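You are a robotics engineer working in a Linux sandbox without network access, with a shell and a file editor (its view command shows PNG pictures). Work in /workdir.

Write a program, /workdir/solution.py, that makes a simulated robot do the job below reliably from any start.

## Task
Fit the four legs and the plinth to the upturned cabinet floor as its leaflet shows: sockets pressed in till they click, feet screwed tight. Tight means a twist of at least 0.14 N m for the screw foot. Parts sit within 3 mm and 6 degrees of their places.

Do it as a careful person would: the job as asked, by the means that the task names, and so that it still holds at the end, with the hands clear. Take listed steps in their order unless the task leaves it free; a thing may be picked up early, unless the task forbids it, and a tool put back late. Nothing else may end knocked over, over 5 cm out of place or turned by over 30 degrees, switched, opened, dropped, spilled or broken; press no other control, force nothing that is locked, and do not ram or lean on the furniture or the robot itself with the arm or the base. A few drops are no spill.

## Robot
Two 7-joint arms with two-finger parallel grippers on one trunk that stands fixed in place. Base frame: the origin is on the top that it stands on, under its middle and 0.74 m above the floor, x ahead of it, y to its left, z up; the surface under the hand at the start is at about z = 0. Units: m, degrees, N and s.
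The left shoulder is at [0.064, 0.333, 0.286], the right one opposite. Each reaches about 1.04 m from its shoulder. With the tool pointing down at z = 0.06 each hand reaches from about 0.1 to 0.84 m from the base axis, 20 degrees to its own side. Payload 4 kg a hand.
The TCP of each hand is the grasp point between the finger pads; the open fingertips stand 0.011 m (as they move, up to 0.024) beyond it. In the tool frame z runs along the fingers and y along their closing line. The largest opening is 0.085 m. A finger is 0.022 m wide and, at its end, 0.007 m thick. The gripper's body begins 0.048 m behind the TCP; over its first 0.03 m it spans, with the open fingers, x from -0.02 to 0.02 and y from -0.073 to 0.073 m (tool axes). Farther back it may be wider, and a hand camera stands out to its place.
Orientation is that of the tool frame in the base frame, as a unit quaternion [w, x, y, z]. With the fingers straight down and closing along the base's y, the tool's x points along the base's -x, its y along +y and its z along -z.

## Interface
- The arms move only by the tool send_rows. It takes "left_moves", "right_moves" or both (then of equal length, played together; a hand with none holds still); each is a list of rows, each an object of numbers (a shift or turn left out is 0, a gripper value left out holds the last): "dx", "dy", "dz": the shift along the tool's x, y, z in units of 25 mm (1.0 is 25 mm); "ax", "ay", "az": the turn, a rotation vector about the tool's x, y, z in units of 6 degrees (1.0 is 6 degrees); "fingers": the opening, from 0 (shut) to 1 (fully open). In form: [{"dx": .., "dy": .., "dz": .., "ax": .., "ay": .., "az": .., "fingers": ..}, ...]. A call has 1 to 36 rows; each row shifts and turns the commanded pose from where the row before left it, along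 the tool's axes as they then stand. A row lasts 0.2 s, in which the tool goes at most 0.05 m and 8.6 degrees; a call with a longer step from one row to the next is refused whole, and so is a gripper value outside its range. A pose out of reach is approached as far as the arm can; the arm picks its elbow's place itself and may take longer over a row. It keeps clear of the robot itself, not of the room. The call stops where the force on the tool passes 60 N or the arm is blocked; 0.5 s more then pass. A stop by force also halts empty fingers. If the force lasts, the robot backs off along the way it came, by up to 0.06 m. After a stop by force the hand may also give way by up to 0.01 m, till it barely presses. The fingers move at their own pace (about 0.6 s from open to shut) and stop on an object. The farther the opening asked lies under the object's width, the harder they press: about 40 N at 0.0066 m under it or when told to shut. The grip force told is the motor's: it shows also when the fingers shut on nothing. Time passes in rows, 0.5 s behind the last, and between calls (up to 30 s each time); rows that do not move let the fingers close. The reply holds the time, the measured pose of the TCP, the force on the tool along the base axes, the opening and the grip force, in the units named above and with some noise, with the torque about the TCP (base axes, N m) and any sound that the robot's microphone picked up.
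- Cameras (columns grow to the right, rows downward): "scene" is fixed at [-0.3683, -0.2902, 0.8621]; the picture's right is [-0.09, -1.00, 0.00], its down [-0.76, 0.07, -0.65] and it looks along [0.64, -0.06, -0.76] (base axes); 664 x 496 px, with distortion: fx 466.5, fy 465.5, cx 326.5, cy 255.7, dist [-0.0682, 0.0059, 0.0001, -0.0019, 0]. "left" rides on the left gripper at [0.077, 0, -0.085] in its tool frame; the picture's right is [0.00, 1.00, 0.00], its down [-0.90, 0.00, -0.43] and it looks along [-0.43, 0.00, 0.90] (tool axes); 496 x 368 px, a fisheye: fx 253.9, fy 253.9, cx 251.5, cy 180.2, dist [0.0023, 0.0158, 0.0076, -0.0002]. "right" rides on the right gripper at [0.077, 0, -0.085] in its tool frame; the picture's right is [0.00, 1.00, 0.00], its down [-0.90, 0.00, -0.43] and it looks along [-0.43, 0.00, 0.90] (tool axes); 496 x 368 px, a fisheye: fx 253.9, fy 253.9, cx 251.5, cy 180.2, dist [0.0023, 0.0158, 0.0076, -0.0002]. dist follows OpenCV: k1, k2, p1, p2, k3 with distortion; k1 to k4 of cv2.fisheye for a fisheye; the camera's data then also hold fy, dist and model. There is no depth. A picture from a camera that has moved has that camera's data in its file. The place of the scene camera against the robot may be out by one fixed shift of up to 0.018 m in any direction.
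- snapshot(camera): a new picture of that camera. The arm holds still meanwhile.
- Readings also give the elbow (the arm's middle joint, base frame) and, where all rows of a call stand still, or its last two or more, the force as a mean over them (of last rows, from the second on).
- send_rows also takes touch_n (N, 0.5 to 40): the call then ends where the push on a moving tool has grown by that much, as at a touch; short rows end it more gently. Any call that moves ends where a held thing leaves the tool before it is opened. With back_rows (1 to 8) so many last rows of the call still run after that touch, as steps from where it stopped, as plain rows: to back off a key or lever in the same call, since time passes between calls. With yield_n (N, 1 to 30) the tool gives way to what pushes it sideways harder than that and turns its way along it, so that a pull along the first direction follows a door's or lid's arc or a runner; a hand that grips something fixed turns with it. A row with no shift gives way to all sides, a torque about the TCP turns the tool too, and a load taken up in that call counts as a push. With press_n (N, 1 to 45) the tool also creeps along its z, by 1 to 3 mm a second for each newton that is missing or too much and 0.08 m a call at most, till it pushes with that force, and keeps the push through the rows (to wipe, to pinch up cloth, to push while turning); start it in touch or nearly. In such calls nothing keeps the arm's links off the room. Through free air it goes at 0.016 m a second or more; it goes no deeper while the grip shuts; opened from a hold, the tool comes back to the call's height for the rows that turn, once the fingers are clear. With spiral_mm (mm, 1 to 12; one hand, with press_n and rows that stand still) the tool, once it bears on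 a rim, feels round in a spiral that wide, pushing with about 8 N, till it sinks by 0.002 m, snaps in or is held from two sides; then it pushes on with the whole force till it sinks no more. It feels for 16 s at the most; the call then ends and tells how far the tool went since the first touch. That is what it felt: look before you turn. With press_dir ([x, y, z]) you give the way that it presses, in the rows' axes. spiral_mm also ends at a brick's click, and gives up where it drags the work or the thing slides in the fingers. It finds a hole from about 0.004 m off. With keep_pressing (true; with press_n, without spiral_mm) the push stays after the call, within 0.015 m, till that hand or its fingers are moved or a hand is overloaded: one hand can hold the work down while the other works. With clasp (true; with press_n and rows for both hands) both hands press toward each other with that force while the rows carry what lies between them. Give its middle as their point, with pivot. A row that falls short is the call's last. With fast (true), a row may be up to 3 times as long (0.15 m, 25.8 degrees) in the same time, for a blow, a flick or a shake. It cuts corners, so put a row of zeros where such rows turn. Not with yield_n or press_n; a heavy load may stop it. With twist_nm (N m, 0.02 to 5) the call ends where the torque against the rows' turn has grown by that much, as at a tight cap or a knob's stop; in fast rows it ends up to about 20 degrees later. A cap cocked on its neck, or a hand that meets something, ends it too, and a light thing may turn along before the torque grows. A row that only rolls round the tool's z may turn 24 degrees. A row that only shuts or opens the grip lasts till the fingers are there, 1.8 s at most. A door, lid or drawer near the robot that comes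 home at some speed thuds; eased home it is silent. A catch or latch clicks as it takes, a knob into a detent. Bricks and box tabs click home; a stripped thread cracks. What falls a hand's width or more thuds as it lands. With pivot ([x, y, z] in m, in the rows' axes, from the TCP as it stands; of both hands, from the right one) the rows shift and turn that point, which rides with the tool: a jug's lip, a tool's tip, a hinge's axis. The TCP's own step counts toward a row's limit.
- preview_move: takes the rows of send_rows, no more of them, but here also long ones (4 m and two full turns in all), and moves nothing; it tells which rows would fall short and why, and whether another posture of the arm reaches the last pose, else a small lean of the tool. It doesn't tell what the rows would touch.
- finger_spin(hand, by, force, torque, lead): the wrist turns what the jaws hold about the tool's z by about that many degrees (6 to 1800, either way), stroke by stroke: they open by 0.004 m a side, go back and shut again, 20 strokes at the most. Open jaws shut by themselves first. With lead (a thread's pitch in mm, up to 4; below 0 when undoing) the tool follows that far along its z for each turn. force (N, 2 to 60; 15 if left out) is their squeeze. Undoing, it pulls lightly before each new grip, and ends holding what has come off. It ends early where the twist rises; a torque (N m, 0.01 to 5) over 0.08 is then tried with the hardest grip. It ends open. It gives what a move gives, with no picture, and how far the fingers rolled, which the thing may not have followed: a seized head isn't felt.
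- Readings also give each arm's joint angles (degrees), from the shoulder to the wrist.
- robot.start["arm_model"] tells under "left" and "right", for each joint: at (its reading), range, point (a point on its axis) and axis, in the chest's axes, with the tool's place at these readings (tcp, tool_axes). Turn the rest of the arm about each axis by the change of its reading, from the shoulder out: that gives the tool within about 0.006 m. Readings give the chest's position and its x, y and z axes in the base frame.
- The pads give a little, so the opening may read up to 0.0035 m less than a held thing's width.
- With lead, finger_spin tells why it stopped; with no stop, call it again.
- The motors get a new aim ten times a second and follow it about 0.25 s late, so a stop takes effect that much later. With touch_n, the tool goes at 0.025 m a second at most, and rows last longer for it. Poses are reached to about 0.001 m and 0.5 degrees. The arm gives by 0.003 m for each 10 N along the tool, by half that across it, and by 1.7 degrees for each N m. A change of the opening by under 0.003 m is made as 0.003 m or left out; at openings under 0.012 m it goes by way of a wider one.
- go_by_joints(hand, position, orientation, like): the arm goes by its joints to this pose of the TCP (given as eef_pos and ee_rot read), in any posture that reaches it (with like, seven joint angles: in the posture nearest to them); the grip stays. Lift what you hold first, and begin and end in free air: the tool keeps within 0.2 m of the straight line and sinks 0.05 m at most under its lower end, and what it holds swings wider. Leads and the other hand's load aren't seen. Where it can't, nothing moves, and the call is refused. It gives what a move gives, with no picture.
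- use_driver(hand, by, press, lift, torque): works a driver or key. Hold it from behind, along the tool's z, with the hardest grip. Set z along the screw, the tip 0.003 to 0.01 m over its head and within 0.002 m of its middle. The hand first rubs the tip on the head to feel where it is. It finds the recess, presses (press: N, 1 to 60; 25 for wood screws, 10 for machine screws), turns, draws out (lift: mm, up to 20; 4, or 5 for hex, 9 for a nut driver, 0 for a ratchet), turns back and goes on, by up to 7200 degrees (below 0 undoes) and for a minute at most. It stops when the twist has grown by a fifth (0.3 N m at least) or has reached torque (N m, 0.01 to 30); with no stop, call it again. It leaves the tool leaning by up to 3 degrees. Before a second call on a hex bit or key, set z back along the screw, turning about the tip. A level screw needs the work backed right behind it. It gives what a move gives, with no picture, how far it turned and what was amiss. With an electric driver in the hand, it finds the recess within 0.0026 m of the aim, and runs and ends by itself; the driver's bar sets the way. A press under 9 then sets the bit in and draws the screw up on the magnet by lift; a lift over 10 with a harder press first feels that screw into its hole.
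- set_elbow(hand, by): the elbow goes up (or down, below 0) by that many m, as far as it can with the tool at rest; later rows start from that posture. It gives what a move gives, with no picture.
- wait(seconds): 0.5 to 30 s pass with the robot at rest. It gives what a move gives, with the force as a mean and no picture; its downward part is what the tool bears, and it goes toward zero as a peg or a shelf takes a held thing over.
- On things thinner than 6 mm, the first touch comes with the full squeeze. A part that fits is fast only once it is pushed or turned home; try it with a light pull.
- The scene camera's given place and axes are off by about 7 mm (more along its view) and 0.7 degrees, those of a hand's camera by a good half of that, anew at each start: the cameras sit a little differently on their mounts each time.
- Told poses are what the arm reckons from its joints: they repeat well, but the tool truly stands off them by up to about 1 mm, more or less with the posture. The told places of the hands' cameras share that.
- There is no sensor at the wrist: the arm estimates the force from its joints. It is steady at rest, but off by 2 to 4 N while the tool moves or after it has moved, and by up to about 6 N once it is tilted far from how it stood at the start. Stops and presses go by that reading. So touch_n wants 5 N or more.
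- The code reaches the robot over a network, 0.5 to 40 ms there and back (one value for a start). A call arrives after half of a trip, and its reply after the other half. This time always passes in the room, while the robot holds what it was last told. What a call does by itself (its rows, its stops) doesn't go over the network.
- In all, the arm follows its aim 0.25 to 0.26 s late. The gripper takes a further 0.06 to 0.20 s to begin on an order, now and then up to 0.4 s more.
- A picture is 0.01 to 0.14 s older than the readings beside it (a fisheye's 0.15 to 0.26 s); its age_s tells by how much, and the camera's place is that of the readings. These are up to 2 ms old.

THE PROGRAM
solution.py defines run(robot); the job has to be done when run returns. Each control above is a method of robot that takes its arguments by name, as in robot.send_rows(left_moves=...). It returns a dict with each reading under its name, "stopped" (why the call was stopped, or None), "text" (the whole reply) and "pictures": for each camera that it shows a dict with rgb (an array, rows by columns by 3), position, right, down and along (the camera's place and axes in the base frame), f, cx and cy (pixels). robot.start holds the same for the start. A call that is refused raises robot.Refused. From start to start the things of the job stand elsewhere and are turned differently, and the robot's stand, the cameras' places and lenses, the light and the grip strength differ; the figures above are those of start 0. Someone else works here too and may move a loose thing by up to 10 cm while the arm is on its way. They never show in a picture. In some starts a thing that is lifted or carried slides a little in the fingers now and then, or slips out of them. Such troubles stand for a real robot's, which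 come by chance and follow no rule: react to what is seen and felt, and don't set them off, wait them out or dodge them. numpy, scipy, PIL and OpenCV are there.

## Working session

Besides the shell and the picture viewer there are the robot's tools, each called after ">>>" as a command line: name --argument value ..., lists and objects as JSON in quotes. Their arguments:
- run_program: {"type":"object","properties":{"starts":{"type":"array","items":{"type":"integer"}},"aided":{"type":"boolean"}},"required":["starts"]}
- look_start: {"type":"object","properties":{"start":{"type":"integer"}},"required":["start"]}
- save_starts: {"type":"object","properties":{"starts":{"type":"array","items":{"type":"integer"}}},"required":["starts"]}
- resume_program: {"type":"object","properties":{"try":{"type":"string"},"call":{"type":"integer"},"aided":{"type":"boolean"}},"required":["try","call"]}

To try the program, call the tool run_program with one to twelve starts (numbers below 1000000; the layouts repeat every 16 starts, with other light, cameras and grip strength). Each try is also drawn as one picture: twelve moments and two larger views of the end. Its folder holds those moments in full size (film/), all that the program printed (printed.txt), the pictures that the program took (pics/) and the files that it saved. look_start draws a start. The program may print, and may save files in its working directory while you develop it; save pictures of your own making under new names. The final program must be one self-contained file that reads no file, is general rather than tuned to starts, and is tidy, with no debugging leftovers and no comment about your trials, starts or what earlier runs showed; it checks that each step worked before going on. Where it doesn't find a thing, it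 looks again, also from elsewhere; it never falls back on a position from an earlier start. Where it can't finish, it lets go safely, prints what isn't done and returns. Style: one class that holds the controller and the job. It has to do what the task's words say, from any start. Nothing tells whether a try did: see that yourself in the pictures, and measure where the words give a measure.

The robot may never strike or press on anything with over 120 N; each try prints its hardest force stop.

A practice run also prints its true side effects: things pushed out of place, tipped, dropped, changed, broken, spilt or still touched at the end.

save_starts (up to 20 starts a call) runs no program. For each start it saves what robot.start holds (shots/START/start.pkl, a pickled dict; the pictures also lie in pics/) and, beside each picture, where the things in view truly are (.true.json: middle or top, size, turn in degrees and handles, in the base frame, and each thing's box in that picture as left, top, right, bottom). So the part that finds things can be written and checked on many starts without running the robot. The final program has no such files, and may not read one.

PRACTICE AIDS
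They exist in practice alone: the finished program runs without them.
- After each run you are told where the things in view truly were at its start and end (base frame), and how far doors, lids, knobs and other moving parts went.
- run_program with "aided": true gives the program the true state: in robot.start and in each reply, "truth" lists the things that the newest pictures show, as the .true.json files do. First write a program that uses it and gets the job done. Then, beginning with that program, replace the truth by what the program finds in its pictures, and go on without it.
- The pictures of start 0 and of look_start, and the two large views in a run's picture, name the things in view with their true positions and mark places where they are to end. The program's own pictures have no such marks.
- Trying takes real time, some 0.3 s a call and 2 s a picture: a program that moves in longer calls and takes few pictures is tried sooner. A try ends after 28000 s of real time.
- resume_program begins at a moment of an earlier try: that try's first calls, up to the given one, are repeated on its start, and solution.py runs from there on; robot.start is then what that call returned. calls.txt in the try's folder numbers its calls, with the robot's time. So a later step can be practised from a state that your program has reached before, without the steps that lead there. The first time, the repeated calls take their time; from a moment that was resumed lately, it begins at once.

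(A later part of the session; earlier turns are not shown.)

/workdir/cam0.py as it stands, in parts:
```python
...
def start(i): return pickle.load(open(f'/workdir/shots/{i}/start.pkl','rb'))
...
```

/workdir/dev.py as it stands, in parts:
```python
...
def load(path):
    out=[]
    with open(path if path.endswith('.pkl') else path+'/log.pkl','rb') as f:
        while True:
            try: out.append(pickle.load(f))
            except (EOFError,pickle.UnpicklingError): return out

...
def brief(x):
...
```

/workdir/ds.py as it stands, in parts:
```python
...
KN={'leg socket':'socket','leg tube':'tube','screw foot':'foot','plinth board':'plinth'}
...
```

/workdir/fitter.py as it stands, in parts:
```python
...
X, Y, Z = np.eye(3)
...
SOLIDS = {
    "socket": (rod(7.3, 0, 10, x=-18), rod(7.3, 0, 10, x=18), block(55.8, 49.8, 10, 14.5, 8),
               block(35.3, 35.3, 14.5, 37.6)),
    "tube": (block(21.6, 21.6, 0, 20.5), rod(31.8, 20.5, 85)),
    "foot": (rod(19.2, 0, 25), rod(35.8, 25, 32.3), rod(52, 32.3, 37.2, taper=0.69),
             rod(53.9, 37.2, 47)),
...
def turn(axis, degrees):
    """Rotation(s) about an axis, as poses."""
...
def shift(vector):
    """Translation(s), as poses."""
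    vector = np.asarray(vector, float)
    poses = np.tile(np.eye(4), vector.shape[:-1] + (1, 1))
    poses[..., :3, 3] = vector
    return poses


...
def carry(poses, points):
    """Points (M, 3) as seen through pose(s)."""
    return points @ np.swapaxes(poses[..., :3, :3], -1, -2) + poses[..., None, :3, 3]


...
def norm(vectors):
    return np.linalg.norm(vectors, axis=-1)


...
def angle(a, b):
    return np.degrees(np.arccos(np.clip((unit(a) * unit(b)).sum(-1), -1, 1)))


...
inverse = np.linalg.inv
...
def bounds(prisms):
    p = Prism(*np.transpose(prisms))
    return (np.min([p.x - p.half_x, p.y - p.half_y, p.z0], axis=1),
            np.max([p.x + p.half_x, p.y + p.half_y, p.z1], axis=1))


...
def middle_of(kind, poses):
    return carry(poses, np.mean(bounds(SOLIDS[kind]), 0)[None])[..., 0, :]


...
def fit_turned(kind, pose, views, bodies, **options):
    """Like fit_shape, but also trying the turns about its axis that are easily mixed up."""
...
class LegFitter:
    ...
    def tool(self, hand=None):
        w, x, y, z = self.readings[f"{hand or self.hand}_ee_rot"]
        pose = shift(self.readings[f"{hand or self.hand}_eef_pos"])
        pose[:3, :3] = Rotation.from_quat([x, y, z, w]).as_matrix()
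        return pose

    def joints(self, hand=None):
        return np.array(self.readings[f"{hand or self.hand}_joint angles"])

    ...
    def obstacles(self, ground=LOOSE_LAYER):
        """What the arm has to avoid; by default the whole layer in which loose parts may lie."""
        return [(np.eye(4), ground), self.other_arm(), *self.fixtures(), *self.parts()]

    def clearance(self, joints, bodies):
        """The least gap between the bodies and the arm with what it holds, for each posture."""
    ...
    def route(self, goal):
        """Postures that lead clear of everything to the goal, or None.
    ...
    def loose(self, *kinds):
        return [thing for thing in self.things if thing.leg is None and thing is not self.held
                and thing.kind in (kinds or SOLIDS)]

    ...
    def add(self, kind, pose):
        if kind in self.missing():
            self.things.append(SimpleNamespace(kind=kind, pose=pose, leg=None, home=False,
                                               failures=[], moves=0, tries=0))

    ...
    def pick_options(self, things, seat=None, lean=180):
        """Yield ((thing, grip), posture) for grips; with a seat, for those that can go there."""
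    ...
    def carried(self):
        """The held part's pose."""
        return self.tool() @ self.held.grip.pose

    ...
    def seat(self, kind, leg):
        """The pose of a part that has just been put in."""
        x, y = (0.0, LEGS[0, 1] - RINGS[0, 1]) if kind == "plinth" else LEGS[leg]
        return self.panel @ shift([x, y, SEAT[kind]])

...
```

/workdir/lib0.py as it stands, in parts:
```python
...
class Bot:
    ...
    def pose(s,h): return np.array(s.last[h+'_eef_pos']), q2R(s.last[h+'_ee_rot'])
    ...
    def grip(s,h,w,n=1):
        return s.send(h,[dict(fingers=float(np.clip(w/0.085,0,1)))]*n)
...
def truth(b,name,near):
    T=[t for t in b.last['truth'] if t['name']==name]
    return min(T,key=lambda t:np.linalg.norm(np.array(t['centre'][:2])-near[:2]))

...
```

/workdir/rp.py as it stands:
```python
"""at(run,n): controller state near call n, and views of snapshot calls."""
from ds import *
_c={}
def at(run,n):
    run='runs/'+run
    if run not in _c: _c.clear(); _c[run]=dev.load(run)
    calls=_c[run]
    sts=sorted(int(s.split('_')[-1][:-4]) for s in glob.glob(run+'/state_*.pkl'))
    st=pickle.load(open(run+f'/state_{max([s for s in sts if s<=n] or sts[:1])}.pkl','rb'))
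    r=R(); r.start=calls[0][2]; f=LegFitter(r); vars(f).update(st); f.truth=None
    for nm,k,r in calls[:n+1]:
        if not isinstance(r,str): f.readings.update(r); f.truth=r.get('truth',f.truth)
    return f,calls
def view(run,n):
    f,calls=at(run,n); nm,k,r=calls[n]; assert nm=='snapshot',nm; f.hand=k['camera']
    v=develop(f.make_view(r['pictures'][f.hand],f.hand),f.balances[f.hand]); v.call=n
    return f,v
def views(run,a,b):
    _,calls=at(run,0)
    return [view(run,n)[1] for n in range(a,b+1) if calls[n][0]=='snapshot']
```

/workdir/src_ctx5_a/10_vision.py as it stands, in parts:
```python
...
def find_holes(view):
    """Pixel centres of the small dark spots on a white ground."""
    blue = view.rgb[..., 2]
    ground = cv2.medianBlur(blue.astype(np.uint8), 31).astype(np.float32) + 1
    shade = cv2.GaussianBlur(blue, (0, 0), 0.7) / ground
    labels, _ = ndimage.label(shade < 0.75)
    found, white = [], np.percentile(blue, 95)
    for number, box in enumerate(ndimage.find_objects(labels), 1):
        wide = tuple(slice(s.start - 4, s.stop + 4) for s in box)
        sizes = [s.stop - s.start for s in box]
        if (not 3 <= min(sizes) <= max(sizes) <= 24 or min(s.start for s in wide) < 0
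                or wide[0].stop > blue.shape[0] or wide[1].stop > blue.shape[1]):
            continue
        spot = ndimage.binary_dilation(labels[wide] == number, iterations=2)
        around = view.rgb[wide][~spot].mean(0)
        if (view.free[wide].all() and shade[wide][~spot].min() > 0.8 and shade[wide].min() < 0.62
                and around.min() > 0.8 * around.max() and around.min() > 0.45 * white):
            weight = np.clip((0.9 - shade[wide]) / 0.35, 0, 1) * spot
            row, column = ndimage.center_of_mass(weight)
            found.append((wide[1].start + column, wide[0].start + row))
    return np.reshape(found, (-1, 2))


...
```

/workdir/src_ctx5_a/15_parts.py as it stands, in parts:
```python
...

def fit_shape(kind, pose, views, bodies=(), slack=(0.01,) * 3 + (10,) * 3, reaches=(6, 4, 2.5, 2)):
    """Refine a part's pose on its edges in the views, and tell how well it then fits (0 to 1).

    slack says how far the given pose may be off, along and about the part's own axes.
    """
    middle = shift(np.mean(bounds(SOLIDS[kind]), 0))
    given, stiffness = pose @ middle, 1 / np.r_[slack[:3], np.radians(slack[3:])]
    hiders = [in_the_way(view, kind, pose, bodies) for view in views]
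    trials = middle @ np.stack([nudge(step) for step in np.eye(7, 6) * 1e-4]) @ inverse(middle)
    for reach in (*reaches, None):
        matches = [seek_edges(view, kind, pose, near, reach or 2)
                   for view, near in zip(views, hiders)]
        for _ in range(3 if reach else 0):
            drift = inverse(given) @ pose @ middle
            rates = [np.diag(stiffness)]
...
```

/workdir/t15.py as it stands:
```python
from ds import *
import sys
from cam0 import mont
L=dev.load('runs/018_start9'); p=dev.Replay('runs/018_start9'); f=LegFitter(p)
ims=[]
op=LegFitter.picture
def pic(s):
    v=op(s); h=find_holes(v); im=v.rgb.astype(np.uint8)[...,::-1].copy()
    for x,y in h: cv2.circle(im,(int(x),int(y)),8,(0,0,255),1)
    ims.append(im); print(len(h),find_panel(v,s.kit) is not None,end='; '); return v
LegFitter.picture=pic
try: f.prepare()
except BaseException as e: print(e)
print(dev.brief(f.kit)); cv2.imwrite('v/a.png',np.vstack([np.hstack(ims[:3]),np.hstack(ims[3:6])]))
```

View /workdir/v/a.png

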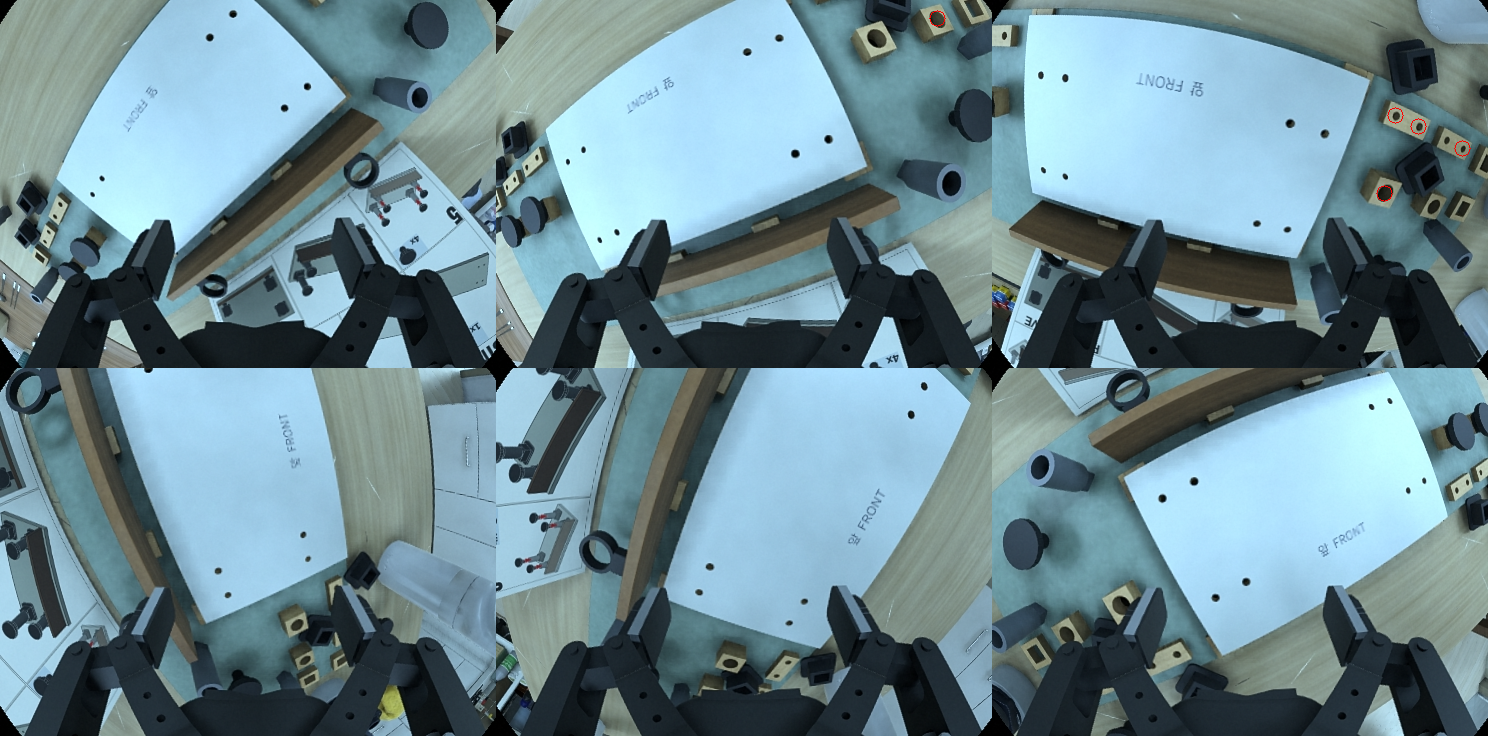

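```bash
cd /workdir && cat > t16.py <<'EOF'
from rp import *
import time
f,calls=at('018_start12',164)
print(f.hand,f.joints(),f.parked)
w=f.loose('socket')
for hand in ('right','left'):
    f.hand=hand
    opts=list(itertools.islice(f.pick_options(w,f.seat('socket',2)),400)); print(hand,len(opts),len(list(itertools.islice(f.pick_options(w),400))))
    for (t,g),q in opts[:200:25]: print('  ',dev.brief(g),q.round(0),f.clearance(q[None],f.obstacles()).round(3))
    if hand=='right':
        for (t,g),q in opts[:2]:
            t0=time.time(); r=f.route(q); print(r is not None,time.time()-t0)
print([dev.brief(t) for t in f.things if norm(t.pose[:2,3]-[0,-.2])<.2])
EOF
python3 t16.py
```

```text
right [ 15.3  42.7 -25.3  89.8  20.4  82.   -2.3] {'right': array([-2.71e+01, -8.00e-01,  3.00e+00,  1.05e+02,  1.00e-01,  7.58e+01,
       -1.35e+02]), 'left': array([  5.6,  -2.2,  34.8, 106. ,   1.2,  75.7, -91. ])}
right 12 27
   grip(lean 50 h41 o53) [ 147.   41.   30.  114.   -5.   77. -158.] [0.015]
False 4.528090238571167
False 4.245985269546509
left 0 60
['socket<[11.1, -195.2, 0.9] tilt1.1 yaw43.6>', 'tube<[98.5, -130.6, 10.8] tilt0.6 yaw-11.5>']
```

```bash
cd /workdir && python3 - <<'EOF'
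def sub(path,old,new,count=1):
    s=open(path).read(); assert s.count(old)>=1,(path,old); open(path,'w').write(s.replace(old,new,count))
sub('src/10_vision.py',"found, white = [], np.percentile(blue, 95)","found, white = [], view.rgb[blue >= np.percentile(blue, 90)].mean(0)")
sub('src/10_vision.py',"around = view.rgb[wide][~spot].mean(0)","around = view.rgb[wide][~spot].mean(0) / white")
sub('src/10_vision.py',"around.min() > 0.45 * white)","around.min() > 0.45)")
sub('src/15_parts.py','''def fit_shape(kind, pose, views, bodies=(), slack=(0.01,) * 3 + (10,) * 3, reaches=(6, 4, 2.5, 2)):
    """Refine a part's pose on its edges in the views, and tell how well it then fits (0 to 1).

    slack says how far the given pose may be off, along and about the part's own axes.
    """
    middle = shift(np.mean(bounds(SOLIDS[kind]), 0))
''','''def fit_shape(kind, pose, views, bodies=(), slack=(0.01,) * 3 + (10,) * 3, reaches=(6, 4, 2.5, 2),
              middle=None):
    """Refine a part's pose on its edges in the views, and tell how well it then fits (0 to 1).

    slack says how far the given pose may be off, along and about the axes of a frame in the
    part: by default its own axes, at its middle.
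    """
    middle = shift(np.mean(bounds(SOLIDS[kind]), 0)) if middle is None else middle
''')
EOF
python3 build.py; python3 t15.py; cat > mk_hand.py <<'EOF'
"""Collect in-hand views with prior grip and truth."""
from rp import *
out=[]
for d in sorted(glob.glob('runs/018_start*'))+sorted(glob.glob('runs/019_start*')):
    run=d[5:]; seen=set()
    for l in open(d+'/trace.txt'):
        if 'measure_grip' not in l or '#' not in l: continue
        n=int(l.split('#')[1].split()[0])
        try: f,v=view(run,n)
        except AssertionError: continue
        if not f.held or f.held.kind=='plinth': continue
        st=max(s for s in [int(s.split('_')[-1][:-4]) for s in glob.glob(d+'/state_*.pkl')] if s<=n)
        kind=f.held.kind; c=middle_of(kind,f.carried())
        ts=[t for t in f.truth if dev.KN.get(t['name'])==kind]
        if not ts: continue
        t=min(ts,key=lambda t:norm(c-t['centre']))
        if norm(c-t['centre'])>.03: continue
        v.lens={k:x for k,x in v.lens.items() if k!='rgb'}; v.rgb=v.rgb.astype(np.uint8)
        out.append(dict(run=run,n=n,kind=kind,view=v,grip=f.held.grip.pose,width=f.held.grip.width,truth=t,first=st not in seen)); seen.add(st)
pickle.dump(out,open('v/hand.pkl','wb')); print(len(out),sum(o['first'] for o in out),out[0]['truth'])
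EOF
python3 mk_hand.py
```

```text
9 True; 9 True; 9 True; 6 False; 8 True; 8 True; replay differs at 23: go_by_joints vs wait
<[415.7, -347.0, -0.9] tilt0.0 yaw-45.2>
111 101 {'name': 'leg socket', 'centre': [0.255, -0.248, 0.061], 'size': [0.056, 0.05, 0.038], 'yaw': 135.0, 'tilt': 0, 'foot_top_z': [0.042, 0.08]}
```

```bash
cd /workdir && cat > t17.py <<'EOF'
from ds import *
import sys,time
D=[o for o in pickle.load(open('v/hand.pkl','rb')) if o['first']]
def pads(grip):
    T=inverse(grip)
    return shift(carry(T,0.01*Z[None])[0])@turn(Z,np.degrees(np.arctan2(T[1,1],T[0,1]))-90)
def errs(o,P):
    t=o['truth']; e=(middle_of(o['kind'],P)-t['centre'])*1000
    per={'socket':180,'tube':90,'foot':1}[o['kind']]
    return np.r_[e,abs(angle(P[:3,2],Z)-t['tilt']),(np.degrees(np.arctan2(P[1,0],P[0,0]))-t['yaw']+per/2)%per-per/2]
def prior(o): return o['view'].tool@o['grip'],0
def old(o): return fit_turned(o['kind'],o['view'].tool@o['grip'],[o['view']],(),slack=(0.003,)*3+(4,)*3)
def mk(s,sy,r,rs,multi=False,pen=0.004):
    def f(o):
        k,v=o['kind'],o['view']; m=pads(o['grip']); P=v.tool@o['grip']
        sl=(s,sy,s,rs,r,rs if k=='socket' else 3)
        fits=[fit_shape(k,P,[v],(),sl,middle=m)+(0,)]
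        if multi:
            for dz in (4,8,12,16,20):
                fits.append(fit_shape(k,P@shift(-dz*.001*Z),[v],(),sl,middle=m)+(0.03+pen*dz,))
        return max(fits,key=lambda f:f[1]-f[2])[:2]
    return f
if __name__=='__main__':
  for name,f in [('prior',prior),('old',old),('a',mk(.003,.0001,4,.1)),('b',mk(.0005,.0001,.5,.1)),('c',mk(.0002,.0001,.2,.1)),('d',mk(.0005,.0003,.5,.3)),('bm',mk(.0005,.0001,.5,.1,True))]:
    t0=time.time(); R=[f(o) for o in D]; E=np.array([errs(o,r[0]) for o,r in zip(D,R)]); Q=np.array([r[1] for r in R])
    s=name.ljust(6)
    for k in ('socket','tube','foot'):
        i=[j for j,o in enumerate(D) if o['kind']==k]; e=E[i]; h=norm(e[:,:2])
        s+=f'|{k[0]} xy {np.median(h):.1f}/{np.sort(h)[-2]:.1f}/{h.max():.1f} z {np.median(e[:,2]):.1f}±{np.sort(abs(e[:,2]-np.median(e[:,2])))[-2]:.1f}/{abs(e[:,2]).max():.1f} t {np.sort(e[:,3])[-2]:.1f}/{e[:,3].max():.1f} y {abs(e[:,4]).max():.1f} q{np.sort(Q[i])[:2].round(2)}'
    print(s,f'{time.time()-t0:.0f}s')
EOF
python3 t17.py
```

```text
prior |s xy 0.8/2.0/3.0 z -0.4±12.5/17.3 t 3.9/14.9 y 89.2 q[0 0]|t xy 1.0/2.0/2.5 z 0.2±1.9/14.8 t 0.9/2.9 y 18.4 q[0 0]|f xy 0.8/1.5/1.6 z -0.1±1.2/1.6 t 3.7/3.9 y 0.5 q[0 0] 0s
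old   |s xy 0.9/2.9/3.7 z -0.3±12.5/15.0 t 8.1/11.8 y 89.4 q[0.27 0.43]|t xy 1.0/4.1/4.2 z 0.2±4.0/12.2 t 1.5/2.0 y 35.2 q[0.38 0.52]|f xy 1.0/2.2/2.3 z -0.3±1.3/2.3 t 1.8/2.2 y 0.5 q[0.6  0.61] 2s
a     |s xy 0.9/2.1/3.5 z -0.3±9.9/14.5 t 6.2/14.2 y 89.2 q[0.14 0.19]|t xy 1.1/3.6/3.7 z 0.2±3.8/13.9 t 1.6/2.0 y 17.7 q[0.26 0.45]|f xy 1.2/2.4/3.0 z -0.3±1.7/2.9 t 2.6/2.7 y 0.4 q[0.45 0.54] 1s
b     |s xy 0.8/1.9/4.2 z -0.2±12.3/16.3 t 3.8/14.9 y 89.2 q[0.1  0.18]|t xy 0.9/2.5/3.0 z 0.2±2.4/14.5 t 0.9/2.8 y 17.0 q[0.27 0.36]|f xy 0.8/1.6/1.7 z -0.1±1.3/1.4 t 3.6/3.8 y 0.5 q[0.27 0.39] 1s
c     |s xy 0.8/1.8/3.0 z -0.2±12.3/17.3 t 3.9/14.9 y 89.2 q[0.11 0.15]|t xy 1.0/2.2/2.6 z 0.1±2.0/14.8 t 1.0/3.0 y 16.9 q[0.26 0.31]|f xy 0.8/1.5/1.6 z -0.0±1.2/1.3 t 3.7/3.9 y 0.5 q[0.27 0.39] 1s
d     |s xy 0.9/1.9/4.2 z -0.3±12.4/16.3 t 3.9/14.9 y 89.2 q[0.1  0.19]|t xy 0.9/2.5/3.0 z 0.2±2.4/14.5 t 0.9/2.8 y 16.8 q[0.29 0.36]|f xy 0.9/1.5/1.8 z -0.1±1.2/1.4 t 3.6/3.8 y 0.5 q[0.28 0.42] 1s
bm    |s xy 0.8/1.9/3.1 z -0.4±2.2/13.6 t 3.8/14.9 y 89.2 q[0.39 0.5 ]|t xy 0.9/2.5/3.0 z 0.0±1.9/2.2 t 0.9/2.8 y 17.0 q[0.36 0.45]|f xy 0.8/1.7/2.0 z -0.1±1.3/2.8 t 3.7/3.8 y 0.5 q[0.33 0.39] 5s
```

```bash
cd /workdir && cat > t18.py <<'EOF'
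from t17 import *
fs=[prior,old,mk(.003,.0001,4,.1,True),mk(.0005,.0001,.5,.1,True)]
for o in D:
    R=[f(o) for f in fs]; E=[errs(o,r[0]) for r in R]
    if max(max(norm(e[:2])/2,abs(e[2])/2.5,e[3]/2.5,abs(e[4])/4) for e in E)>1:
        T=inverse(o['grip'])
        print(o['run'][9:],o['n'],o['kind'][0],f"l{np.degrees(np.arctan2(T[2,0],-T[2,2])):.0f} T{o['truth']['tilt']}",' | '.join(f'{norm(e[:2]):.1f} {e[2]:.1f} t{e[3]:.1f} y{e[4]:.0f} q{r[1]:.2f}' for e,r in zip(E,R)))
EOF
python3 t18.py
```

```text
1 150 s l-0 T0 0.7 -1.9 t0.3 y-1 q0.00 | 0.9 -0.5 t1.4 y-1 q0.72 | 0.5 1.7 t2.8 y-1 q0.63 | 1.0 -1.5 t0.3 y-1 q0.71
1 391 t l-20 T0 0.6 -0.3 t0.3 y-16 q0.00 | 1.4 -0.9 t1.5 y-5 q0.74 | 3.6 -3.5 t1.6 y-10 q0.45 | 0.4 -0.4 t0.4 y-7 q0.53
1 420 t l-20 T1 1.0 14.8 t0.6 y-2 q0.00 | 0.1 12.2 t1.2 y-25 q0.38 | 0.6 0.1 t0.8 y-5 q0.75 | 0.5 -0.1 t0.8 y-5 q0.76
10 152 s l30 T0 0.7 0.0 t0.2 y0 q0.00 | 1.2 5.1 t3.0 y0 q0.74 | 1.1 4.9 t1.9 y0 q0.70 | 1.1 0.2 t0.2 y0 q0.64
11 206 t l-20 T0 0.9 0.3 t0.3 y18 q0.00 | 0.7 0.2 t0.2 y3 q0.82 | 0.4 0.3 t0.2 y16 q0.63 | 0.6 0.2 t0.3 y16 q0.63
11 257 t l-20 T1 1.1 -1.7 t0.5 y-0 q0.00 | 4.1 -3.8 t2.0 y3 q0.52 | 0.6 -2.7 t1.8 y3 q0.55 | 0.8 -2.2 t0.7 y2 q0.36
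11 504 f l20 T1 0.5 -0.5 t0.7 y-0 q0.00 | 1.7 -1.3 t2.2 y-0 q0.85 | 1.7 -1.4 t2.6 y-0 q0.85 | 0.7 -0.6 t0.8 y0 q0.81
12 102 s l-10 T4 0.7 2.0 t3.9 y0 q0.00 | 0.8 -0.3 t1.0 y0 q0.73 | 1.0 -0.4 t1.0 y0 q0.74 | 0.7 0.9 t3.8 y0 q0.59
12 127 s l-0 T1 1.1 2.7 t0.8 y0 q0.00 | 0.5 -0.3 t1.5 y1 q0.73 | 0.1 -0.3 t1.0 y0 q0.71 | 0.3 -0.6 t0.6 y0 q0.68
13 104 s l10 T0 0.9 5.0 t0.2 y-0 q0.00 | 0.8 -0.3 t1.0 y0 q0.71 | 0.9 -0.3 t0.5 y-0 q0.69 | 0.8 0.0 t0.2 y-0 q0.67
13 154 s l-0 T2 1.0 9.3 t1.9 y0 q0.00 | 2.9 12.3 t0.3 y-89 q0.56 | 0.3 -0.4 t1.4 y0 q0.72 | 0.5 -1.1 t1.8 y0 q0.68
13 165 s l-1 T2 3.0 17.3 t1.7 y-89 q0.00 | 3.7 15.0 t0.3 y-88 q0.51 | 3.5 14.5 t1.3 y-89 q0.50 | 3.1 13.6 t1.7 y-89 q0.50
14 179 s l-30 T0 0.5 -0.4 t0.4 y0 q0.00 | 2.1 -0.5 t0.6 y-0 q0.69 | 1.9 -0.4 t0.4 y0 q0.69 | 1.5 -0.1 t0.4 y0 q0.66
14 228 t l-20 T1 0.7 -1.7 t0.7 y6 q0.00 | 4.2 -2.7 t0.7 y1 q0.58 | 3.1 -2.4 t1.0 y0 q0.57 | 1.0 -0.0 t0.5 y1 q0.89
3 268 t l-20 T0 2.5 0.4 t0.1 y5 q0.00 | 2.4 1.5 t0.6 y3 q0.77 | 2.2 1.6 t0.5 y3 q0.76 | 2.5 1.4 t0.4 y3 q0.75
3 340 t l-20 T1 2.0 0.4 t0.6 y-17 q0.00 | 2.0 1.2 t0.1 y-1 q0.82 | 1.8 1.2 t0.1 y-18 q0.55 | 2.0 1.1 t0.2 y-17 q0.54
3 460 f l-0 T2 1.2 1.2 t1.8 y0 q0.00 | 2.1 0.7 t0.1 y-0 q0.71 | 2.4 0.3 t0.7 y-0 q0.68 | 1.4 1.1 t1.7 y0 q0.64
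5 177 s l-30 T1 1.2 -0.4 t0.8 y0 q0.00 | 2.1 -0.1 t0.1 y-1 q0.67 | 2.0 -0.1 t0.2 y0 q0.65 | 1.9 0.1 t0.5 y0 q0.65
5 249 t l-30 T1 0.6 -0.8 t0.7 y0 q0.00 | 2.2 -1.1 t0.9 y0 q0.52 | 2.2 -1.1 t0.9 y1 q0.53 | 0.7 -0.1 t0.6 y1 q0.49
5 365 f l-0 T4 0.8 -0.2 t3.7 y-0 q0.00 | 2.2 -2.3 t1.8 y-0 q0.69 | 1.9 -1.8 t1.6 y-0 q0.66 | 2.0 -2.8 t3.7 y0 q0.33
5 404 f l-0 T4 1.6 -1.1 t3.9 y-0 q0.00 | 2.3 -1.5 t0.3 y-0 q0.68 | 3.0 -2.9 t2.7 y-0 q0.45 | 1.7 -1.4 t3.8 y0 q0.39
6 153 s l-0 T0 0.8 2.8 t0.1 y-0 q0.00 | 0.9 1.3 t1.4 y-1 q0.75 | 0.9 1.3 t0.9 y-0 q0.73 | 0.8 1.8 t0.6 y-0 q0.69
6 316 t l50 T0 0.4 -0.2 t0.3 y-10 q0.00 | 0.9 1.3 t0.4 y35 q0.82 | 0.9 1.2 t0.4 y-11 q0.81 | 0.7 0.2 t0.2 y-10 q0.76
6 332 t l50 T1 0.4 1.3 t0.9 y8 q0.00 | 0.6 1.2 t1.0 y-15 q0.73 | 0.4 1.2 t0.9 y8 q0.71 | 0.7 1.0 t0.2 y8 q0.65
6 353 t l47 T3 2.0 1.9 t2.9 y6 q0.00 | 3.6 2.8 t0.3 y6 q0.62 | 1.6 2.5 t0.5 y6 q0.60 | 3.0 1.9 t2.8 y6 q0.45
8 100 s l10 T1 1.6 12.1 t0.9 y0 q0.00 | 1.0 9.7 t8.1 y1 q0.27 | 0.6 0.1 t0.5 y0 q0.70 | 0.7 0.1 t0.4 y0 q0.69
8 156 s l30 T1 0.5 -0.1 t0.6 y0 q0.00 | 0.4 0.7 t0.2 y0 q0.72 | 0.1 5.5 t1.8 y0 q0.63 | 0.2 -0.0 t0.4 y0 q0.71
8 240 s l-0 T15 2.0 1.2 t14.9 y1 q0.00 | 0.8 4.5 t11.8 y-0 q0.43 | 2.1 0.2 t14.2 y1 q0.39 | 1.8 1.0 t14.9 y1 q0.39
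```

```bash
cd /workdir && cat > t19.py <<'EOF'
from t17 import *
D=[o for o in D if (o['run'][9:],o['n']) not in (('13',165),('8',240))]
def mk2(s=.0005,r=.5,pm=.003,pd=.008,sy=.0001):
  def f(o):
    kind,views,grip=o['kind'],[o['view']],o['grip']; start=o['view'].tool@grip
    pivot=pads(grip); slack=(s,sy,s,1.0 if kind=='foot' else .1,r,2 if kind=='tube' else .1)
    def attempt(pose):
        pose,q=fit_shape(kind,pose,views,(),slack,(5,3,2),pivot)
        toll=pm*1000*norm((pose@pivot-start@pivot)[:3,3])+pd*angle(pose[:3,2],start[:3,2])
        return q-toll,q,pose
    def around(pose,changes): return [attempt(p) for p in pose@pivot@changes@inverse(pivot)]
    key=lambda f:f[0]
    best=max(around(start,shift(np.outer(np.arange(0,0.021,0.004),-Z))),key=key)
    if kind=='tube': best=max([best]+[attempt(best[2]@turn(Z,a)) for a in np.arange(-40,45,10)],key=key)
    steps=np.concatenate([shift(0.002*np.array([X,-X,Z,-Z])),turn(Y,[-7,-3,3,7]),turn(X,[-3,3] if kind=='foot' else [0]),turn(Z,[-4,4] if kind=='tube' else [0])])
    for _ in range(4):
        new=max(around(best[2],steps),key=key)
        if new[0]<best[0]+0.005: break
        best=new
    return best[2],best[1]
  return f
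if __name__=='__main__':
  for name,f in [('prior',prior),('x',mk2()),('y',mk2(pm=.008,pd=.016)),('z',mk2(.0003,.3,.008,.016)),('w',mk2(.0003,.3,.015,.025,.0003))]:
    t0=time.time(); R=[f(o) for o in D]; E=np.array([errs(o,r[0]) for o,r in zip(D,R)]); Q=np.array([r[1] for r in R])
    s=name.ljust(6)
    for k in ('socket','tube','foot'):
        i=[j for j,o in enumerate(D) if o['kind']==k]; e=E[i]; h=norm(e[:,:2]); top=lambda a:'/'.join(f'{x:.1f}' for x in np.sort(abs(a))[-3:])
        s+=f'\n   {k[0]} xy {np.median(h):.1f} {top(h)} z {top(e[:,2])} t {top(e[:,3])} y {top(e[:,4])} q{np.sort(Q[i])[:3].round(2)}'
    print(s,f'{time.time()-t0:.0f}s')
EOF
python3 t19.py
```

```text
prior 
   s xy 0.8 1.6/1.6/1.6 z 5.0/9.3/12.1 t 0.9/1.9/3.9 y 0.6/0.7/1.0 q[0 0 0]
   t xy 1.0 2.0/2.0/2.5 z 1.7/1.9/14.8 t 0.9/0.9/2.9 y 16.4/16.9/18.4 q[0 0 0]
   f xy 0.8 1.2/1.5/1.6 z 1.1/1.2/1.6 t 1.9/3.7/3.9 y 0.4/0.5/0.5 q[0 0 0] 0s
x     
   s xy 0.8 1.6/2.0/2.2 z 1.3/1.5/1.6 t 0.9/1.1/1.9 y 0.6/0.6/1.0 q[0.57 0.59 0.59]
   t xy 1.0 1.8/2.0/2.3 z 1.4/1.5/2.6 t 0.8/0.9/2.5 y 24.3/33.6/38.4 q[0.54 0.66 0.66]
   f xy 0.9 1.7/1.8/2.1 z 1.2/1.4/2.2 t 1.7/1.7/2.2 y 0.4/0.5/0.5 q[0.59 0.6  0.61] 19s
y     
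   s xy 0.8 1.6/2.0/2.2 z 1.5/1.6/1.6 t 0.9/1.1/1.9 y 0.6/0.7/1.0 q[0.57 0.59 0.59]
   t xy 1.0 1.8/2.0/2.3 z 1.4/1.5/2.2 t 0.8/0.8/0.9 y 21.3/33.6/38.4 q[0.54 0.64 0.66]
   f xy 0.9 1.7/1.8/2.1 z 1.2/1.4/2.2 t 0.9/1.4/1.7 y 0.4/0.5/0.5 q[0.59 0.6  0.61] 19s
z     
   s xy 0.8 1.6/1.9/2.3 z 1.4/1.6/1.6 t 0.9/0.9/1.8 y 0.6/0.7/1.0 q[0.55 0.58 0.58]
   t xy 1.0 1.8/2.0/2.5 z 1.5/2.1/2.7 t 0.9/0.9/2.4 y 2.4/11.1/38.4 q[0.54 0.55 0.67]
   f xy 0.9 1.5/1.6/2.0 z 1.2/1.3/2.1 t 0.8/1.1/1.4 y 0.4/0.5/0.5 q[0.58 0.6  0.61] 19s
w     
   s xy 0.9 1.6/1.8/2.3 z 1.6/1.6/1.7 t 0.9/1.1/1.8 y 0.6/0.7/1.0 q[0.55 0.57 0.58]
   t xy 1.0 1.9/2.0/2.5 z 1.4/1.5/2.0 t 0.9/0.9/0.9 y 16.5/36.9/43.6 q[0.54 0.64 0.67]
   f xy 0.9 1.6/1.6/2.2 z 1.2/1.3/2.3 t 0.8/1.3/1.4 y 0.4/0.5/0.5 q[0.58 0.6  0.61] 18s
```

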